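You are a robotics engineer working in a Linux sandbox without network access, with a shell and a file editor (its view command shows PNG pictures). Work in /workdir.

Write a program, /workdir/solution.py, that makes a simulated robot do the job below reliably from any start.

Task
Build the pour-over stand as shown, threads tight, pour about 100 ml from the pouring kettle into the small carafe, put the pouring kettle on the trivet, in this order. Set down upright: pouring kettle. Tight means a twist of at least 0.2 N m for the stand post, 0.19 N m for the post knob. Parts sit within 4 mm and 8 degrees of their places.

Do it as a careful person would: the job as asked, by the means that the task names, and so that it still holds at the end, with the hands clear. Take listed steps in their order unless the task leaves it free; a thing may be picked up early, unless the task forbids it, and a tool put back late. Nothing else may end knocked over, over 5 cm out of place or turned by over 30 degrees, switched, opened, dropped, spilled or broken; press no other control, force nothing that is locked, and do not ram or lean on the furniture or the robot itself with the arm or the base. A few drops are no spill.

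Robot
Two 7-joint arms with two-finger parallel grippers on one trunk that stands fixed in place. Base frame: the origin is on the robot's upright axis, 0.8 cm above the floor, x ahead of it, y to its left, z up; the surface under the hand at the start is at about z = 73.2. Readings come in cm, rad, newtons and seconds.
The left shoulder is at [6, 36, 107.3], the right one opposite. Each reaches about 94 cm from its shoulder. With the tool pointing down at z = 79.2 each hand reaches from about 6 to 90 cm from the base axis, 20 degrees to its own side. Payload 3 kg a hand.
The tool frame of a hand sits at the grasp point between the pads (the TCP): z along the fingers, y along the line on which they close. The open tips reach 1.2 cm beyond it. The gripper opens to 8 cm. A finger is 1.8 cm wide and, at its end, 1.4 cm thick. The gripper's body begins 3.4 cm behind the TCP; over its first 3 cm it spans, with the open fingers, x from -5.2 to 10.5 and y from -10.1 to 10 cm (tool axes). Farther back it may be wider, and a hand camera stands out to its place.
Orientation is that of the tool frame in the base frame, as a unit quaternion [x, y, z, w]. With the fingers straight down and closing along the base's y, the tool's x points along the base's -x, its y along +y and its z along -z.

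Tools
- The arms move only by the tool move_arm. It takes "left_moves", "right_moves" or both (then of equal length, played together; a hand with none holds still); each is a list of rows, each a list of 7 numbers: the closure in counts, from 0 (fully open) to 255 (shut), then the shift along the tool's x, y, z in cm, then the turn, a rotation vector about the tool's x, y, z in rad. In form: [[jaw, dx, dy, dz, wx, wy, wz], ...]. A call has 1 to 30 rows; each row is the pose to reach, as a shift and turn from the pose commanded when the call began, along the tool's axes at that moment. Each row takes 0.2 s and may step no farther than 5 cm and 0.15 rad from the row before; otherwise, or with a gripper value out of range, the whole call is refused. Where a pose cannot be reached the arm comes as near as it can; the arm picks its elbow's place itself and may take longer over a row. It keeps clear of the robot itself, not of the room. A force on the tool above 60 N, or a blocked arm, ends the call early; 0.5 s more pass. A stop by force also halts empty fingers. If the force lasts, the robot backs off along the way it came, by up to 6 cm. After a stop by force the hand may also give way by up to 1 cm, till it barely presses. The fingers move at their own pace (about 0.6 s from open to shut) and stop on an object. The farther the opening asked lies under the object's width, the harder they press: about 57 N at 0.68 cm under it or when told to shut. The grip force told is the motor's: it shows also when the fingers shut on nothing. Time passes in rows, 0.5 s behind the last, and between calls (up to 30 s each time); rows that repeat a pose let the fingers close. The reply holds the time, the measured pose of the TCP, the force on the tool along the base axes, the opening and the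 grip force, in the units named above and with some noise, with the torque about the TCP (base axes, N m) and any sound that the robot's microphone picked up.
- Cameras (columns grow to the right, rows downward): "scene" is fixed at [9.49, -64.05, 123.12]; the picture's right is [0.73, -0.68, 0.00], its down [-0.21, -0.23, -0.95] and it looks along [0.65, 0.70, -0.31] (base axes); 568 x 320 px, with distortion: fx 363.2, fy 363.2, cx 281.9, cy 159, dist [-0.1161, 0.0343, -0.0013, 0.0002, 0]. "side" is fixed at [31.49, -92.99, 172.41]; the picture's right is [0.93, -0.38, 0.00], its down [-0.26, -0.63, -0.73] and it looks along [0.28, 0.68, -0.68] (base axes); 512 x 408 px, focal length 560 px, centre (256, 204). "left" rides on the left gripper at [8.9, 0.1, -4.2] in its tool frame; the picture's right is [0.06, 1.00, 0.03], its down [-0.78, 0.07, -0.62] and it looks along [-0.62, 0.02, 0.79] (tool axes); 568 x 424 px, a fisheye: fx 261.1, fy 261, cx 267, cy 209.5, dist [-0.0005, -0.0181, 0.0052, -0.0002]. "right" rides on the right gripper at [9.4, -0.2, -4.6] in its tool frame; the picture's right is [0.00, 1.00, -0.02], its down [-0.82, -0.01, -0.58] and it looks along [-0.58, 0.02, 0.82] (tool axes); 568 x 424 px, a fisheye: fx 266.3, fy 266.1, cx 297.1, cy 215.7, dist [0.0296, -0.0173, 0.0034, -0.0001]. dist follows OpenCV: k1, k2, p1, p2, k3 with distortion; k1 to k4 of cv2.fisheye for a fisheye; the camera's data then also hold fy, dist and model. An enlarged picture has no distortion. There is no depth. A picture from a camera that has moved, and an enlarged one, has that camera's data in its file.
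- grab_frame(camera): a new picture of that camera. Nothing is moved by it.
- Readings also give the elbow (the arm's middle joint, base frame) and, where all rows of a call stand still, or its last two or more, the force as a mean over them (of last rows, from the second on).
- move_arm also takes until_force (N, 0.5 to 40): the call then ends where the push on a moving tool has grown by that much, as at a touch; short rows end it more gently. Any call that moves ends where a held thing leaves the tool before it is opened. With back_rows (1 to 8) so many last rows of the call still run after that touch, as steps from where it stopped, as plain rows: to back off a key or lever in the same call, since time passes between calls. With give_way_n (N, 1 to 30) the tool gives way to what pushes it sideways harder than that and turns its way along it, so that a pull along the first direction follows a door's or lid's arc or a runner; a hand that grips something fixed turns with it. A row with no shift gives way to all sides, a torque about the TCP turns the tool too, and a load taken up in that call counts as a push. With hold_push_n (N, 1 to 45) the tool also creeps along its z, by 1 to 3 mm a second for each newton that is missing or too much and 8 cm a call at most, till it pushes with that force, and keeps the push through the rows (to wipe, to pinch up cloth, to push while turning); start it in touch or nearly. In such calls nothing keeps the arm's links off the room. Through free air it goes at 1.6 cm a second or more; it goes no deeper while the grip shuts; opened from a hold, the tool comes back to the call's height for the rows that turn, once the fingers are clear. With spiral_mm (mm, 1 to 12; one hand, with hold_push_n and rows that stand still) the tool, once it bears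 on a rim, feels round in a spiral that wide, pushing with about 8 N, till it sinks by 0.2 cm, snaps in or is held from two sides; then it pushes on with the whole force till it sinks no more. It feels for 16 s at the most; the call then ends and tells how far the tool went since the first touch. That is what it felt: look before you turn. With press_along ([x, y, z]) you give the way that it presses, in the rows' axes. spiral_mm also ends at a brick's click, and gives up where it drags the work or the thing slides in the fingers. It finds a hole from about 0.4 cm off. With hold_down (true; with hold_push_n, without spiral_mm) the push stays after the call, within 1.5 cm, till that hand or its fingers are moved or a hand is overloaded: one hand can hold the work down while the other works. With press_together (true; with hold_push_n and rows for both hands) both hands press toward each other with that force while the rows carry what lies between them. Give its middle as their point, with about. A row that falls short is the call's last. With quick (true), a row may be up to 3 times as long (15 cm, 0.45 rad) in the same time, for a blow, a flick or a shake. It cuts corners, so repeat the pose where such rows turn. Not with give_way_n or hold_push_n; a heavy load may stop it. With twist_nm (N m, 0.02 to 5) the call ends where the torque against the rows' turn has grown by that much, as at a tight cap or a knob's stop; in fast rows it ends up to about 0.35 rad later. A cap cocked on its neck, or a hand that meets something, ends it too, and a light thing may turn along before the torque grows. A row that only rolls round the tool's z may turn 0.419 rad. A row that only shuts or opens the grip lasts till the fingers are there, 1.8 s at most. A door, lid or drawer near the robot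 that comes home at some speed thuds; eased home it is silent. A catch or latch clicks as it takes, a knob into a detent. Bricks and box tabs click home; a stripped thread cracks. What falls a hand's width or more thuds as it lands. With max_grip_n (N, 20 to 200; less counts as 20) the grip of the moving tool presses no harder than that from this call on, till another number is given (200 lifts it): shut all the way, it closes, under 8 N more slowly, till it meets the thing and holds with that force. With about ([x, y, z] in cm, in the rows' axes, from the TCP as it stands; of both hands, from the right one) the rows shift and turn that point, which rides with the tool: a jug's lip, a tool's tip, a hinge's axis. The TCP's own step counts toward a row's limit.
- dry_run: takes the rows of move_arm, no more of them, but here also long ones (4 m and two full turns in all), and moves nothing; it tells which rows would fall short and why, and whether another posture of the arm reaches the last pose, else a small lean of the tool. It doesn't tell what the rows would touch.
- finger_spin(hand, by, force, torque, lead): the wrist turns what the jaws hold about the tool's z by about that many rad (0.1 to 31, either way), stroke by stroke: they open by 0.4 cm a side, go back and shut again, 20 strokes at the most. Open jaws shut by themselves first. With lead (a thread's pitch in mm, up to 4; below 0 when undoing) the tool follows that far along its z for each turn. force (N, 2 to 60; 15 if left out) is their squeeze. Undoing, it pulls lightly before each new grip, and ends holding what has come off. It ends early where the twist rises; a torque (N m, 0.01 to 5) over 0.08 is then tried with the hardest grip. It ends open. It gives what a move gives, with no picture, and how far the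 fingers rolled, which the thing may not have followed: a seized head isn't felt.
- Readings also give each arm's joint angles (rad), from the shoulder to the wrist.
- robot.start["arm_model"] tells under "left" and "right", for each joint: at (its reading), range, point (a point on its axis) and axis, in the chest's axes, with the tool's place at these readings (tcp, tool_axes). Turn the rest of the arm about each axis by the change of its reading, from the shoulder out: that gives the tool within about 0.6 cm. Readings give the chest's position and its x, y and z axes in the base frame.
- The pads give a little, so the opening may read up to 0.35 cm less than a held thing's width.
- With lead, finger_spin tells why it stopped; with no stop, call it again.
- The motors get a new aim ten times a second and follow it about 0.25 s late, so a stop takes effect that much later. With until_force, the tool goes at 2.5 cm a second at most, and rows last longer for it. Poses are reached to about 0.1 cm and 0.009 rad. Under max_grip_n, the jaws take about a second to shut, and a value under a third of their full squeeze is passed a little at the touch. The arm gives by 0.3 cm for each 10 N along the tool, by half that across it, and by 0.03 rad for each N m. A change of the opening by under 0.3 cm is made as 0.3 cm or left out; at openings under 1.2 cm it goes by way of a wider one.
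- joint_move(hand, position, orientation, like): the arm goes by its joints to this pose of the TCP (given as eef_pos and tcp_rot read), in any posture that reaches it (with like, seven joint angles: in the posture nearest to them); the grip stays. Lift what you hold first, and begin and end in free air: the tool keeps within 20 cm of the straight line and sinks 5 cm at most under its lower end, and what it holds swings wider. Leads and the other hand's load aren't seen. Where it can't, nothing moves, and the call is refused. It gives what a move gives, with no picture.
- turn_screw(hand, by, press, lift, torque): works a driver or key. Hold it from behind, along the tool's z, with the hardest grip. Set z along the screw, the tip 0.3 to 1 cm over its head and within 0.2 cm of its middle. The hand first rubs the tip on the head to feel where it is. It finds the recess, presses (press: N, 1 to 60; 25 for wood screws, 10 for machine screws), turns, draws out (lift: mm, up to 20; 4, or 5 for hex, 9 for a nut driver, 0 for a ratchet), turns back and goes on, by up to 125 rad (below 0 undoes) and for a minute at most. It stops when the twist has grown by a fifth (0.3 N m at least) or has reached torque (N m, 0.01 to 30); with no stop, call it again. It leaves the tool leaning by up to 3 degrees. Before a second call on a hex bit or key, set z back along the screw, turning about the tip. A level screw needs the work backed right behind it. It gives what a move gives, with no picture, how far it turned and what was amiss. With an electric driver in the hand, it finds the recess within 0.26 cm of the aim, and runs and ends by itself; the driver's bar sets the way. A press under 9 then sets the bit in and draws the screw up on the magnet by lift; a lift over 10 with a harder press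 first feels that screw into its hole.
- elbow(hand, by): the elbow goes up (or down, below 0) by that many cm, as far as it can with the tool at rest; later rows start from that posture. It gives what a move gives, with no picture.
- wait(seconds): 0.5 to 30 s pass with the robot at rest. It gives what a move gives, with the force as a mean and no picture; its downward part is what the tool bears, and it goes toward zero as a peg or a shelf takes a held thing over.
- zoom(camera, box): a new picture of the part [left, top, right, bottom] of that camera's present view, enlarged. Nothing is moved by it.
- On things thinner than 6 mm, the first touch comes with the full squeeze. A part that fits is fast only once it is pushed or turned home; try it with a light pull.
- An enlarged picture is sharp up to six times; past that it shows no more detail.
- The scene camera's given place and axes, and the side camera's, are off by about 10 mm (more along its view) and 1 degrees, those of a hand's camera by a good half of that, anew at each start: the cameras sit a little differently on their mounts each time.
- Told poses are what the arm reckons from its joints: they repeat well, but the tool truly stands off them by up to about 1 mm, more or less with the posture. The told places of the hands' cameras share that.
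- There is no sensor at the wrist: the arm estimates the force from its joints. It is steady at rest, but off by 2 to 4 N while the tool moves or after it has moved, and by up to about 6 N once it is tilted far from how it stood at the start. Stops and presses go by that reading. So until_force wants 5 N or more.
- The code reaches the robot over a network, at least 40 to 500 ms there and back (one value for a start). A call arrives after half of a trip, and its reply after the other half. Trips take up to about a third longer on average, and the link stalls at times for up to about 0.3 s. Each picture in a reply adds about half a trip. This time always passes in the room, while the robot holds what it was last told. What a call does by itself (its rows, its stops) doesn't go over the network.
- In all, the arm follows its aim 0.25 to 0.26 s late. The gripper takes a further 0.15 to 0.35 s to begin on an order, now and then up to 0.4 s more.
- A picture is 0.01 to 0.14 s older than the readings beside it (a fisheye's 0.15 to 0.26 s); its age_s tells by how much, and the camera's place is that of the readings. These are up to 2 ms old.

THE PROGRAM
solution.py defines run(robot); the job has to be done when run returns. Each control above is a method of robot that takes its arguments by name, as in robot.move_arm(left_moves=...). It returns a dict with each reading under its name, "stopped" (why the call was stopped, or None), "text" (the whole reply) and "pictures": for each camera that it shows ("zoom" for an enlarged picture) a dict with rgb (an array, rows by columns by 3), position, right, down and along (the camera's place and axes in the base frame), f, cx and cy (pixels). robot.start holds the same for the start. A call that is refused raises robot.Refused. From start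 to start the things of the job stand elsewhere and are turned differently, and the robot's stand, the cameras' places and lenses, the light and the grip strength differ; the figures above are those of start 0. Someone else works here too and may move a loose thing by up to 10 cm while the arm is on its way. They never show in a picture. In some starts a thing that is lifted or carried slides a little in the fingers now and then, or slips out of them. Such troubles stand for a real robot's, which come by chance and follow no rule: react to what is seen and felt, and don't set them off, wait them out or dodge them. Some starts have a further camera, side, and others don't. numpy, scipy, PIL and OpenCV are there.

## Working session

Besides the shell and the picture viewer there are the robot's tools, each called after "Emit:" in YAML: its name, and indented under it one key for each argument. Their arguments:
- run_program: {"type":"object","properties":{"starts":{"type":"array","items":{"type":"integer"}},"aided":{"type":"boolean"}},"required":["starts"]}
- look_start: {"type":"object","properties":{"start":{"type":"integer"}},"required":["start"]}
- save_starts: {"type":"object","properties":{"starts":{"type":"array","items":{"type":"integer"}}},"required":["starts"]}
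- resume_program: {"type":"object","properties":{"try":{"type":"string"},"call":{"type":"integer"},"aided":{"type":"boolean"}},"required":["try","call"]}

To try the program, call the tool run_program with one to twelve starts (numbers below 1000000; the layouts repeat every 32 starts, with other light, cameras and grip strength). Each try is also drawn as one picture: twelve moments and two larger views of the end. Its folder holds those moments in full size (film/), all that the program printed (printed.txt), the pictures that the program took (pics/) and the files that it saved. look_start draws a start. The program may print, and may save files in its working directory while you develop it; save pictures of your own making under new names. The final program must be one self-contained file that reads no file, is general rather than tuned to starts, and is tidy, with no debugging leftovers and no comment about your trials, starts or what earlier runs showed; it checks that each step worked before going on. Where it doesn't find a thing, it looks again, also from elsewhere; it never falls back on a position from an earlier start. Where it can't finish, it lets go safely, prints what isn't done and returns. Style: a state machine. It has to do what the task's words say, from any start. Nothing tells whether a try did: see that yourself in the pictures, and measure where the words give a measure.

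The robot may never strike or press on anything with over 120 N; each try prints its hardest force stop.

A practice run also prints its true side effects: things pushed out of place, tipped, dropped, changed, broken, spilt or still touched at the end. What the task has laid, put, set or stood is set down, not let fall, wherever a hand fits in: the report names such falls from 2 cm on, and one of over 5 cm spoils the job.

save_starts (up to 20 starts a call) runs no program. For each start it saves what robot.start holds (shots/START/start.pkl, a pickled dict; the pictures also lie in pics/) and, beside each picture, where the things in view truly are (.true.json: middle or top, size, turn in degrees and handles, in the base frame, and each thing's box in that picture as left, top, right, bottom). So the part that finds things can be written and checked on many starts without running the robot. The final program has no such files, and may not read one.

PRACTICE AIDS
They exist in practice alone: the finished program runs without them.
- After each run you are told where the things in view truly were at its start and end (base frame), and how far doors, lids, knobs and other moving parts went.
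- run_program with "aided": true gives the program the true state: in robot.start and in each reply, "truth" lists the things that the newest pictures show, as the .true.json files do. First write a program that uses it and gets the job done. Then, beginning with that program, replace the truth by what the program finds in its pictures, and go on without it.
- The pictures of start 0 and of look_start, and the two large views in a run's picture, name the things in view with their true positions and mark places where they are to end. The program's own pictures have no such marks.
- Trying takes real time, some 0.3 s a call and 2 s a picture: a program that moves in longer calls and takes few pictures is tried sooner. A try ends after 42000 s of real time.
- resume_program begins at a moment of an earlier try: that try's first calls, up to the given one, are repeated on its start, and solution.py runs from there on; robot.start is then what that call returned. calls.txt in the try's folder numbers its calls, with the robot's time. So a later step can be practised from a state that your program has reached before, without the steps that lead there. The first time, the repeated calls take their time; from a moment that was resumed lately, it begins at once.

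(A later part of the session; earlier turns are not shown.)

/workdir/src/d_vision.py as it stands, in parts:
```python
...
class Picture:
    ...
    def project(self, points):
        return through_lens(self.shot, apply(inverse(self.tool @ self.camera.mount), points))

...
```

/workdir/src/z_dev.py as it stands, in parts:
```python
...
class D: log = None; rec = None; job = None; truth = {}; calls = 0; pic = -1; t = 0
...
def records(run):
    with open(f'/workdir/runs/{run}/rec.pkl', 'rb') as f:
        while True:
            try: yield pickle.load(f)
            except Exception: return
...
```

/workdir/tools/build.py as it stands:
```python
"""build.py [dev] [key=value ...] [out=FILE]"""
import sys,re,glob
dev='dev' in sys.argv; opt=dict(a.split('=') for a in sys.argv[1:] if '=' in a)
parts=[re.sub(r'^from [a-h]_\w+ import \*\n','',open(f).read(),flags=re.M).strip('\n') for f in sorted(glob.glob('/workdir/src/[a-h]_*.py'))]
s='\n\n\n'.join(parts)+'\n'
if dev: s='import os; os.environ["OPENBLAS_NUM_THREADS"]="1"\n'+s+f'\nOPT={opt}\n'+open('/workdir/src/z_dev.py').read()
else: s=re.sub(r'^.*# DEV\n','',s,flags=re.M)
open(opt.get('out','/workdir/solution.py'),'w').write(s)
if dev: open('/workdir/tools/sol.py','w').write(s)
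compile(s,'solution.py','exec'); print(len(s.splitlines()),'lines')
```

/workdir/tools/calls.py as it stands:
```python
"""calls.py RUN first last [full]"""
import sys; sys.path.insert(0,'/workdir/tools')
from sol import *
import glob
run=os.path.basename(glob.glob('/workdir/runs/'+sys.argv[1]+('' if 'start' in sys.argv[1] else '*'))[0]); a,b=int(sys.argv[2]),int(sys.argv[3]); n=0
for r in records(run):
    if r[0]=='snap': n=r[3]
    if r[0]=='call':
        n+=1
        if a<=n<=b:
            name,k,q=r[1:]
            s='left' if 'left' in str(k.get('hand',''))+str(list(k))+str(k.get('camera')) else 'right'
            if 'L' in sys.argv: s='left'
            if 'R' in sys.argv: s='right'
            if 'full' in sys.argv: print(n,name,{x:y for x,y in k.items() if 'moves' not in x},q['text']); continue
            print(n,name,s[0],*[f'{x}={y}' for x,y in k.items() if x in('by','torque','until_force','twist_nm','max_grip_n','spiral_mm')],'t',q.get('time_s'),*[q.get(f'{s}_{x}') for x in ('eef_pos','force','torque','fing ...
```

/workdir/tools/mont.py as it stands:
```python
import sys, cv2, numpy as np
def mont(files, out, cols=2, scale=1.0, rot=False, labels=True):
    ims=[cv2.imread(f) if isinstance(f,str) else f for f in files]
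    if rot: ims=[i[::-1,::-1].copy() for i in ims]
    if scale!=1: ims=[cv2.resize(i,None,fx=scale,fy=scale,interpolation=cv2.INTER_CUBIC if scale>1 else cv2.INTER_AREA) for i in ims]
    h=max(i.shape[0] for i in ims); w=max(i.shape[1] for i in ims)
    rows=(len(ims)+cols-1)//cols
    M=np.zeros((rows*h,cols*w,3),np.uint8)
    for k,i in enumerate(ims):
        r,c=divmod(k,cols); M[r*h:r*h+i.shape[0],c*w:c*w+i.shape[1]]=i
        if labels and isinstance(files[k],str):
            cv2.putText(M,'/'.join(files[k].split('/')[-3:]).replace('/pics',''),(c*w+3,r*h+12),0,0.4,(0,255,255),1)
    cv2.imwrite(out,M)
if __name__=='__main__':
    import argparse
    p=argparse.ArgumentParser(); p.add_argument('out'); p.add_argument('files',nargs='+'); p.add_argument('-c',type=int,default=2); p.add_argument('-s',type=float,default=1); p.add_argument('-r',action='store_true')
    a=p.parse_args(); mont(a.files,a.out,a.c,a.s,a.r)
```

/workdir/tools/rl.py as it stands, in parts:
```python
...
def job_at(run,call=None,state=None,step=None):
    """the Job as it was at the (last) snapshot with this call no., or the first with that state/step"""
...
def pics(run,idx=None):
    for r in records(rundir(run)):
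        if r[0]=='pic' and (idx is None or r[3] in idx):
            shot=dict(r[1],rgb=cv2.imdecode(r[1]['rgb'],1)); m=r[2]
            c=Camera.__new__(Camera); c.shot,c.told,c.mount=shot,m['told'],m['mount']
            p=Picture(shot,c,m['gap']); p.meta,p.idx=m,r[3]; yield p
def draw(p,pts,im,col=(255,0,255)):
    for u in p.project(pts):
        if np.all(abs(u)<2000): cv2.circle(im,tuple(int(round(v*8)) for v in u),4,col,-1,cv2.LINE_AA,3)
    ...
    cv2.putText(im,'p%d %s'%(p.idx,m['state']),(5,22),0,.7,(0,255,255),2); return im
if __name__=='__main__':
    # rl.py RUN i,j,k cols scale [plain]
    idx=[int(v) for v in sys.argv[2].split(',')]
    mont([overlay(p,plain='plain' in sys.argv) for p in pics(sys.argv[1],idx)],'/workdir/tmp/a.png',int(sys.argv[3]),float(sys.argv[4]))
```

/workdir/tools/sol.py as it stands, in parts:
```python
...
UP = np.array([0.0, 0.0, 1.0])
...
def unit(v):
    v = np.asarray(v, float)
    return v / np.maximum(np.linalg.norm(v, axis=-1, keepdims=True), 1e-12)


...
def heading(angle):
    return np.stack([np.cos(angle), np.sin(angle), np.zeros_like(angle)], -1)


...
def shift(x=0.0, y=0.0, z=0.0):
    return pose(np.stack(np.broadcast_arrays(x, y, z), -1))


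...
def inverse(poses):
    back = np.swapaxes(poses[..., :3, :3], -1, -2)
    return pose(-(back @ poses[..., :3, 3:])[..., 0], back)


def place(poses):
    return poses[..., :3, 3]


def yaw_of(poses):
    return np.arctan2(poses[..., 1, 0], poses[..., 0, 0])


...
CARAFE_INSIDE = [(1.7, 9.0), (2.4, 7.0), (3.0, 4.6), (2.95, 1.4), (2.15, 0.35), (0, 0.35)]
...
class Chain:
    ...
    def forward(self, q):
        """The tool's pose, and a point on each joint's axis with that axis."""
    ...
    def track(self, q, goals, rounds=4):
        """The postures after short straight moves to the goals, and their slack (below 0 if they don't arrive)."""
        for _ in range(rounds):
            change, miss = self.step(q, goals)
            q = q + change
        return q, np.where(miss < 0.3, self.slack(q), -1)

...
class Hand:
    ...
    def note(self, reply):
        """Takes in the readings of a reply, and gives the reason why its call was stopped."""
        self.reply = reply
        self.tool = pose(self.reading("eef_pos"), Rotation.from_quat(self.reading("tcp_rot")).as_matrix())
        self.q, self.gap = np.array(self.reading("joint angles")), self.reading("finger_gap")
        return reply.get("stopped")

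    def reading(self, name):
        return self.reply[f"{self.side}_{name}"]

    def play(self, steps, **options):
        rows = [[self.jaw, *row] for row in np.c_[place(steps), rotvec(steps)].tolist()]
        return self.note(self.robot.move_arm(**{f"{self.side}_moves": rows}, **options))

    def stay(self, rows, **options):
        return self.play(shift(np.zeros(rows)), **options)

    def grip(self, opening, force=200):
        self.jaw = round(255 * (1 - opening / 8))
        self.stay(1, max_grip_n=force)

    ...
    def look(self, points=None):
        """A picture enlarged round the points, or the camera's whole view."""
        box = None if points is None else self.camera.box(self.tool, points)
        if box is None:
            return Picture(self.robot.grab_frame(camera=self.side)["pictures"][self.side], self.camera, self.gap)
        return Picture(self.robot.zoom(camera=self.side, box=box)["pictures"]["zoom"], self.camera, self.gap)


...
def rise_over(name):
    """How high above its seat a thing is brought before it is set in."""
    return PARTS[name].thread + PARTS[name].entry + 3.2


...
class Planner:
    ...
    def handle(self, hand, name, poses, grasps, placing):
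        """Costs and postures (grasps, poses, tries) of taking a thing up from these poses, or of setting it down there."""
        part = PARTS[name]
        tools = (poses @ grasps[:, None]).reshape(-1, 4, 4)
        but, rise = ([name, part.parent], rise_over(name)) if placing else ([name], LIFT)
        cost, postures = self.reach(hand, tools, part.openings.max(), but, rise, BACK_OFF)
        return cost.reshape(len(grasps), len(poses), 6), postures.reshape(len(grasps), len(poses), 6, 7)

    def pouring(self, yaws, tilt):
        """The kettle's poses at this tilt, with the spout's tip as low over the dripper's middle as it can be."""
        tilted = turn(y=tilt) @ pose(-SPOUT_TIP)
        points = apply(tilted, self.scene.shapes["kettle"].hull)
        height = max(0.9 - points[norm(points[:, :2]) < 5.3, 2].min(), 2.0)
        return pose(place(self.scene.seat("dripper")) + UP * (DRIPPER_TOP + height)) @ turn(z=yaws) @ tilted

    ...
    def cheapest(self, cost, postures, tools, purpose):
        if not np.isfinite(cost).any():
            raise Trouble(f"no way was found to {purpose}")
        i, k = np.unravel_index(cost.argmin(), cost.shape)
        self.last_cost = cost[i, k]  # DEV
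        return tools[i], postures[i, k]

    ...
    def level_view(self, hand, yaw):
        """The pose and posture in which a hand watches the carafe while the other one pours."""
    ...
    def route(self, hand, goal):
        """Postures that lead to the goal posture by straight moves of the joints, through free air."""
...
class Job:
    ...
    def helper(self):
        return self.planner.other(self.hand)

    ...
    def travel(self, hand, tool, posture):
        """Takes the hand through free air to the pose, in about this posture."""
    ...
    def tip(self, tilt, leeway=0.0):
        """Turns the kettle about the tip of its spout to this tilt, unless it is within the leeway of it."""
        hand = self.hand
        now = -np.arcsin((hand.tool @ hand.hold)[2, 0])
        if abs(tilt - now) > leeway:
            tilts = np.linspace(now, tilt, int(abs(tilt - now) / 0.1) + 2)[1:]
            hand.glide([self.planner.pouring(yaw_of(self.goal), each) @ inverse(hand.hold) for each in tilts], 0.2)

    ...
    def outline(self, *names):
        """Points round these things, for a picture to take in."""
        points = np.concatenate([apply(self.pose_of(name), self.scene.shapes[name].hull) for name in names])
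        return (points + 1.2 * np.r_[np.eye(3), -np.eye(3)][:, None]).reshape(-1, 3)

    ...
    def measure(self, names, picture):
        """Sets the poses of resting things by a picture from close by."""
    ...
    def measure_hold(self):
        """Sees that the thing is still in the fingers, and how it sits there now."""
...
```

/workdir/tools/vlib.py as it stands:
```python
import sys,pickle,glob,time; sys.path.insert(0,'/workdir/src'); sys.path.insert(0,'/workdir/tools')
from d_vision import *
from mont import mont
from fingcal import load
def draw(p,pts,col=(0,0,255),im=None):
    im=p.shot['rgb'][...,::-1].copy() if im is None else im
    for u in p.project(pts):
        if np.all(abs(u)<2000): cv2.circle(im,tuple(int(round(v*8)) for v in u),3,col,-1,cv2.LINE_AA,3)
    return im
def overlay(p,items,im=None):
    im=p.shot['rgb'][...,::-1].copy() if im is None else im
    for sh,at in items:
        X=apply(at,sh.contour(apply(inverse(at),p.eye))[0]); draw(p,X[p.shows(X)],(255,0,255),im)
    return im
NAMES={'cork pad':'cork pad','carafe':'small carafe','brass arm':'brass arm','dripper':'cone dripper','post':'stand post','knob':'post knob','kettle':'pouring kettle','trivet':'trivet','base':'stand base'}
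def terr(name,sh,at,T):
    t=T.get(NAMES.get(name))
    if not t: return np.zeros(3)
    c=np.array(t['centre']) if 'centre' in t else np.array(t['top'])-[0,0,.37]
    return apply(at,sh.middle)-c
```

```bash
cd /workdir/tools && python - <<'E'
from rl import *
job=job_at('043:0',call=259); h=job.hand; pl=job.planner
print(job.state,h.side,h.q,place(h.tool),'other',job.helper.q,place(job.helper.tool))
goals=pl.goals(job.name,False); grasp=inverse(h.hold)
cost,po=pl.handle(h,job.name,goals,grasp[None],True); goal,posture=pl.cheapest(cost[0],po[0],goals,'')
tool=shift(z=rise_over(job.name))@goal@grasp; g=h.chain.track(posture[None],tool[None],6)[0][0]
r=pl.route(h,g); print(r); print(place(h.chain.forward(r)[0])); print(h.chain.low,h.chain.high)
print([ (t['centre']) for p in pics('043:7',[71,72,73]) for n,t in p.meta['truth'].items() if n=='brass arm'])
E
tail -5 ../runs/043_start0/calls.txt | cut -c1-330; python calls.py 043_start0 257 258 full | cut -c1-200 | grep -v "^right\|chest\|torque\|force"
```

```text
State.CARRY left [ 0.8   0.47  0.23  1.09 -0.49  1.11 -1.98] [ 54.86 -24.18 127.94] other [-0.53 -0.5  -0.01  1.8  -0.01  1.7   0.26] [ 38.81 -56.16 137.99]
[[ 0.8   0.47  0.23  1.09 -0.49  1.11 -1.98]
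 [ 0.45  0.73  0.03  1.21 -0.03  1.19 -0.1 ]]
[[ 54.82 -24.24 127.95]
 [ 72.93   2.23  98.59]]
[-2.86 -1.73 -2.86  0.1  -2.86 -0.58 -3.65] [2.86 1.73 2.86 3.04 2.86 3.12 2.08]
[[57.6, 5.7, 75.6], [60.4, 0.8, 75.6], [60.4, 0.8, 75.6]]
256 448.4 s move_arm
257 448.5 s zoom
258 452.1 s joint_move
259 452.2 s zoom
260 452.7 s zoom
257 zoom {'camera': 'left', 'box': [124, 243, 307, 379]} 2.35 times; it has an f, cx and cy of its own
258 joint_move {'hand': 'left', 'position': [54.832250033095065, -24.16284537586301, 127.89430964620836], 'orientation': [0.9520977139817335, 0.033229909873126906, 0.27909549401015715, 0.1204633610016
left_eef_pos: [54.86, -24.18, 127.94]
left_tcp_rot: [0.953, 0.031, 0.278, 0.12]
left_finger_gap: 2.56
left_joint angles: [0.803, 0.469, 0.227, 1.087, -0.49, 1.108, -1.984]
left_elbow: [19.61, 19.3, 131.9]
```

```bash
cd /workdir && for s in 3 7; do echo "== $s"; sed -n '/^POUR/,$p' runs/043_start$s/log.txt | grep "pour p" | cut -c1-120; sed -n '/^POUR/,$p' runs/043_start$s/log.txt | grep "hold p" | awk 'NR%6==1' | cut -c1-120; done; cd tools; python - <<'E'
from rl import *
for s,side in ((3,'left'),(7,'right')):
    on=False; out=[]
    for r in records(f'043_start{s}'):
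        if r[0]=='snap': on=r[2]['state']=='POUR'
        if on and r[0]=='call' and f'{side}_mean force' in r[3] and len(r[2].get(f'{side}_moves',[]))==10: f=r[3][f'{side}_mean force'][2]; t=r[3]['time_s']
        if on and r[0]=='dev' and r[1]=='pour': out.append('%.0f:%.2f'%(r[2]['tilt'],f))
    print(s,*out)
E
```

```text
== 3
    pour p102 tilt=5.73 poured=0.0 ml=24.38 likely=0.0 merit=0.0
    pour p104 tilt=8.31 poured=0.0 ml=13.18 likely=0.06 merit=0.06
    pour p106 tilt=10.89 poured=0.0 ml=13.18 likely=0.07 merit=0.07
    pour p108 tilt=13.46 poured=0.0 ml=13.18 likely=0.06 merit=0.06
    pour p110 tilt=16.04 poured=0.0 ml=13.18 likely=0.06 merit=0.06
    pour p112 tilt=18.62 poured=0.0 ml=13.18 likely=0.06 merit=0.06
    pour p114 tilt=21.2 poured=0.0 ml=13.18 likely=0.03 merit=0.03
    pour p116 tilt=23.78 poured=0.0 ml=13.18 likely=0.03 merit=0.03
    pour p118 tilt=26.36 poured=0.0 ml=13.18 likely=0.02 merit=0.06
    pour p120 tilt=28.93 poured=12.0 ml=21.1 likely=0.19 merit=0.2
    pour p125 tilt=31.51 poured=41.7 ml=52.99 likely=0.15 merit=0.19
    pour p130 tilt=34.09 poured=103.27 ml=103.27 likely=0.27 merit=0.39
    hold p101 kettle by=[ 0.02 -0.08 -0.02] rot=[ 0.17 -0.2  -0.51] like=1.27 k=0 err=[-0.02 -0.11 -0.03]
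    hold p113 kettle by=[ 0.03 -0.02 -0.  ] rot=[ 0.01  0.02 -0.22] like=0.91 k=0 err=[-0.07 -0.11 -0.03]
    hold p123 kettle by=[ 0.03 -0.03 -0.01] rot=[-0.03  0.01 -0.28] like=0.91 k=0 err=[-0.06 -0.09 -0.  ]
== 7
    pour p125 tilt=5.73 poured=0.0 ml=12.29 likely=0.02 merit=0.02
    pour p127 tilt=8.31 poured=0.0 ml=54.1 likely=0.0 merit=0.0
    pour p129 tilt=10.89 poured=0.0 ml=36.45 likely=0.0 merit=0.01
    pour p131 tilt=13.46 poured=0.0 ml=12.29 likely=0.03 merit=0.03
    pour p133 tilt=16.04 poured=0.0 ml=0.58 likely=0.0 merit=0.01
    pour p135 tilt=18.62 poured=0.0 ml=12.29 likely=0.0 merit=0.01
    pour p137 tilt=21.2 poured=0.0 ml=12.29 likely=0.0 merit=0.01
    pour p139 tilt=23.78 poured=0.0 ml=12.29 likely=0.01 merit=0.01
    pour p141 tilt=26.36 poured=0.0 ml=15.03 likely=0.01 merit=0.04
    pour p143 tilt=28.93 poured=12.0 ml=18.99 likely=0.23 merit=0.23
    pour p148 tilt=31.51 poured=64.08 ml=64.08 likely=0.41 merit=0.43
    pour p153 tilt=34.09 poured=83.05 ml=83.05 likely=0.71 merit=0.71
    pour p158 tilt=35.42 poured=111.18 ml=111.18 likely=0.7 merit=0.7
    hold p124 kettle by=[ 0.01  0.   -0.03] rot=[ 0.06  0.21 -0.11] like=1.39 k=0 err=[-0.09  0.07 -0.09]
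    hold p136 kettle by=[-0.02 -0.02  0.01] rot=[-0.12  0.19 -0.18] like=1.39 k=0 err=[-0.04  0.02 -0.25]
    hold p146 kettle by=[-0.01  0.02  0.01] rot=[-0.01  0.07  0.07] like=1.25 k=0 err=[-0.06  0.05 -0.32]
    hold p154 kettle by=[-0.   -0.03  0.01] rot=[ 0.02 -0.17 -0.19] like=1.14 k=0 err=[-0.07 -0.01 -0.21]
3 6:-4.42 8:-5.06 11:-4.33 13:-5.11 16:-5.44 19:-3.67 21:-5.91 24:-5.94 26:-4.66 29:-4.28 32:-5.27 34:-3.74
7 6:-5.02 8:-3.98 11:-5.14 13:-4.67 16:-4.92 19:-4.41 21:-4.71 24:-5.38 26:-3.81 29:-4.60 32:-3.71 34:-4.78 35:-3.97
```

```bash
cd /workdir/tools && cat > lev2.py <<'E'
"""lev2.py RUN:start:pic,pic.. ... : carafe pictures turned upright, with 50/100/150 ml rings"""
from rl import *
H=np.arange(0.35,8,0.04); RAD=np.interp(H,*np.transpose(CARAFE_INSIDE[-2::-1])[::-1]); VOL=np.cumsum(np.pi*RAD**2*0.04)
def upright(p,marks=(100,),size=420):
    c=place(p.meta['poses']['carafe']); g=unit(c+4.5*UP-p.eye); right=unit(np.cross(g,UP)); up=np.cross(right,g)
    v,u=np.mgrid[5.5:-5.5:size*1j,-4.2:4.2:int(size*8.4/11)*1j]
    im=p.shot['rgb'][...,::-1].copy()
    for ml in marks:
        h=np.interp(ml,VOL,H); draw(p,c+h*UP+heading(np.arange(0,6.28,.2618))*np.interp(h,H,RAD),im,(0,0,255))
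    px=p.project(c+4.5*UP+u[...,None]*right+v[...,None]*up).astype(np.float32)
    im=cv2.remap(im,px,None,cv2.INTER_CUBIC); cv2.putText(im,'p%d %.0fdeg'%(p.idx,np.degrees(np.arcsin(-g[2]))),(5,18),0,.55,(0,255,255),2); return im
if __name__=='__main__':
    ims=[]
    for a in sys.argv[1:]:
        if ':' in a: r,s,i=a.split(':'); ims+=[upright(p) for p in pics(f'{r}:{s}',[int(v) for v in i.split(',')])]
    mont(ims,'/workdir/tmp/a.png',5,1)
E
python lev2.py 043:3:116,118,120,125,130 043:7:141,143,148,153,158
```

```text
(no output)
```

View /workdir/tmp/a.png

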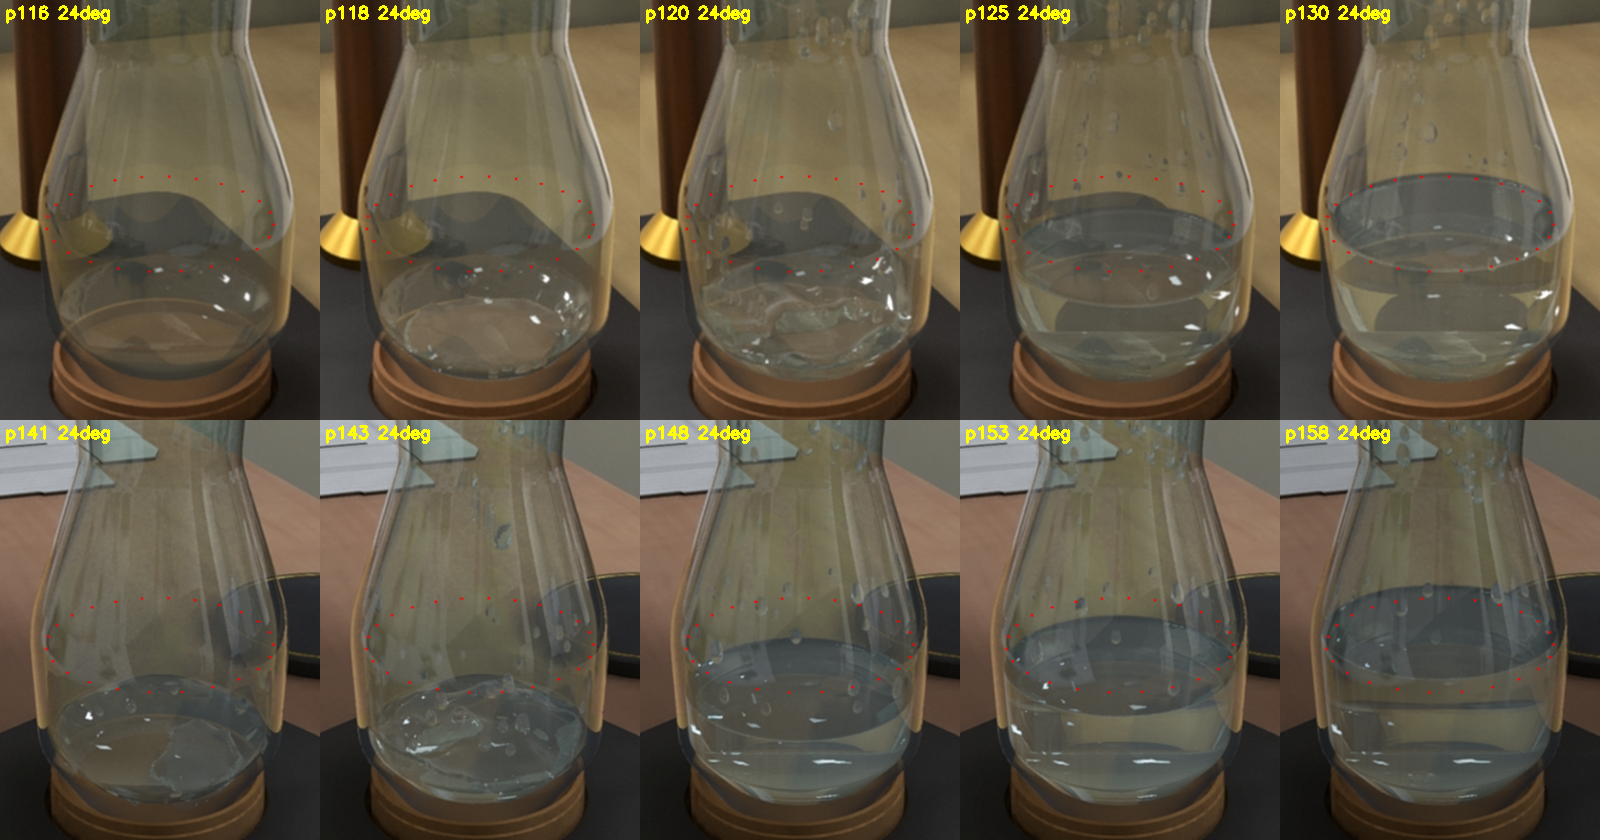

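```bash
cd /workdir/tools; python - <<'E'
from rl import *
for s,side in ((3,'right'),(7,'left')):
    on=False; out=[]
    for r in records(f'043_start{s}'):
        if r[0]=='snap': on=r[2]['state']=='POUR'
        if on and r[0]=='call' and f'{side}_force' in r[3]: out.append(r[3].get(f'{side}_mean force',r[3][f'{side}_force'])[2])
    print(s,*out)
E
cat lev1.py | head -30; grep "^[A-Z]* \[" ../runs/043_start3/log.txt | sed -n '8,18p' | cut -c1-70
```

```text
3 2.34 -0.3 -0.46 -0.45 -0.44 -0.71 -0.71 -0.77 -0.81 -0.79 -0.8 -1.08 -1.08 -0.86 -0.88 -0.54 -0.53 -0.68 -0.68 -0.66 -0.68 -0.71 -0.7 -1.0 -0.98 -1.0 -0.98 -0.97 -1.08 -1.12 -1.12 -1.12 -1.12 -0.97 0.86
7 0.18 -0.9 -0.5 -0.7 -0.65 -0.65 -1.06 -1.03 -0.77 -0.75 -0.29 -0.16 -0.19 -0.16 -0.19 -0.2 -0.47 -0.3 -0.3 -0.3 0.01 0.02 0.45 0.47 0.48 0.46 0.46 0.47 0.48 0.48 0.48 0.49 0.51 0.52 -0.77 -0.99 -0.99 -1.0 -1.02 -1.06 -0.48
from vlib import *
S=build_shapes(); R=pickle.load(open('/workdir/data/vis1.pkl','rb')); cams,_,_=load(10); cam=cams['left']; cam.mount,cam.table_colour=R[10][0]['left']
ims=[]
for run in('013','014'):
    pics,log=pickle.load(open(f'/workdir/runs/{run}_start10/data.pkl','rb')); P=[Picture(p,cam,8) for p in pics if p['tag'][0]=='c']
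    c=fit(S['cork pad'],shift(74.2,15.4,75.4),P[:1],(.5,.5,.3,0,0,0)); a=fit(S['carafe'],shift(z=1.05)@c,P[:1],(.3,.3,.01,0,0,0)); print(place(c),place(a))
    for p in P:
        v,m=water_levels(p,P[0],a); k=m.argmax(); m2=np.where(abs(v-v[k])>12,m,0); print(p.shot['tag'],'%.0f %.2f (%.0f %.2f)'%(v[k],m[k],v[m2.argmax()],m2.max()),end=' | ')
        if run=='013': ims.append(overlay(p,[(S['carafe'],a)] if p is P[0] else [])[100:,60:440])
    print()
mont(ims,'/workdir/tmp/a.png',6,.7)
SEAT ['cork pad'] left  call 60 t 86.1 cpu 15 cost 0.8
RELEASE ['cork pad'] left  call 61 t 90.0 cpu 15 cost 0.8
CHECK ['cork pad'] left  call 63 t 94.7 cpu 15 cost 0.8
PLAN ['carafe'] left  call 64 t 94.7 cpu 15 cost 0.8
PICK ['carafe'] left  call 64 t 94.7 cpu 17 cost 1.6
CARRY ['carafe'] left  call 73 t 111.2 cpu 17 cost 1.6
AIM ['carafe'] left  call 77 t 115.4 cpu 18 cost 0.8
SEAT ['carafe'] left  call 82 t 118.8 cpu 18 cost 0.8
RELEASE ['carafe'] left  call 83 t 123.7 cpu 18 cost 0.8
CHECK ['carafe'] left  call 85 t 128.2 cpu 18 cost 0.8
PLAN ['post'] left  call 86 t 128.2 cpu 18 cost 0.8
```

```bash
cd /workdir && cat > tmp/e3.py <<'E'
def exp(job):
    hand, helper, scene = job.hand, job.helper, job.scene
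    helper.grip(8)
    job.travel(helper, *job.planner.level_view(helper, yaw_of(job.goal)))
    job.measure(["base"], helper.look(job.outline("base")))
    view = job.outline("cork pad", "carafe")
    job.measure_hold(); job.tip(np.radians(22)); job.measure_hold(); job.tip(np.radians(23.5)); helper.look(view)
    for deg in (33,39.5):
        now=-np.arcsin((hand.tool @ hand.hold)[2, 0])
        rows=inverse(hand.tool)@np.array([job.planner.pouring(yaw_of(job.goal), t) @ inverse(hand.hold) for t in np.linspace(now,np.radians(deg),3)[1:]])
        t0=D.t; hand.play(rows); out=[(D.t-t0,hand.reading('force')[2])]
        for k in range(30):
            hand.note(job.robot.wait(seconds=0.5)); out.append((D.t-t0,hand.reading('mean force')[2]))
        print(deg,np.degrees(-np.arcsin((hand.tool @ hand.hold)[2, 0])),*['%.1f:%.2f'%v for v in out],file=D.log); helper.look(view); print('pic',D.pic,file=D.log)
    job.tip(0.); hand.stay(10); helper.look(view)
E
python tools/build.py dev resume=043_start3 exp=e3.py
```

```text
1932 lines
```

```bash
cd /workdir && ls && cat tmp/e3.py
```

```text
data
pics
runs
shots
solution.py
src
start0
tmp
tools
def exp(job):
    hand, helper, scene = job.hand, job.helper, job.scene
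    helper.grip(8)
    job.travel(helper, *job.planner.level_view(helper, yaw_of(job.goal)))
    job.measure(["base"], helper.look(job.outline("base")))
    view = job.outline("cork pad", "carafe")
    job.measure_hold(); job.tip(np.radians(22)); job.measure_hold(); job.tip(np.radians(23.5)); helper.look(view)
    for deg in (33,39.5):
        now=-np.arcsin((hand.tool @ hand.hold)[2, 0])
        rows=inverse(hand.tool)@np.array([job.planner.pouring(yaw_of(job.goal), t) @ inverse(hand.hold) for t in np.linspace(now,np.radians(deg),3)[1:]])
        t0=D.t; hand.play(rows); out=[(D.t-t0,hand.reading('force')[2])]
        for k in range(30):
            hand.note(job.robot.wait(seconds=0.5)); out.append((D.t-t0,hand.reading('mean force')[2]))
        print(deg,np.degrees(-np.arcsin((hand.tool @ hand.hold)[2, 0])),*['%.1f:%.2f'%v for v in out],file=D.log); helper.look(view); print('pic',D.pic,file=D.log)
    job.tip(0.); hand.stay(10); helper.look(view)
```

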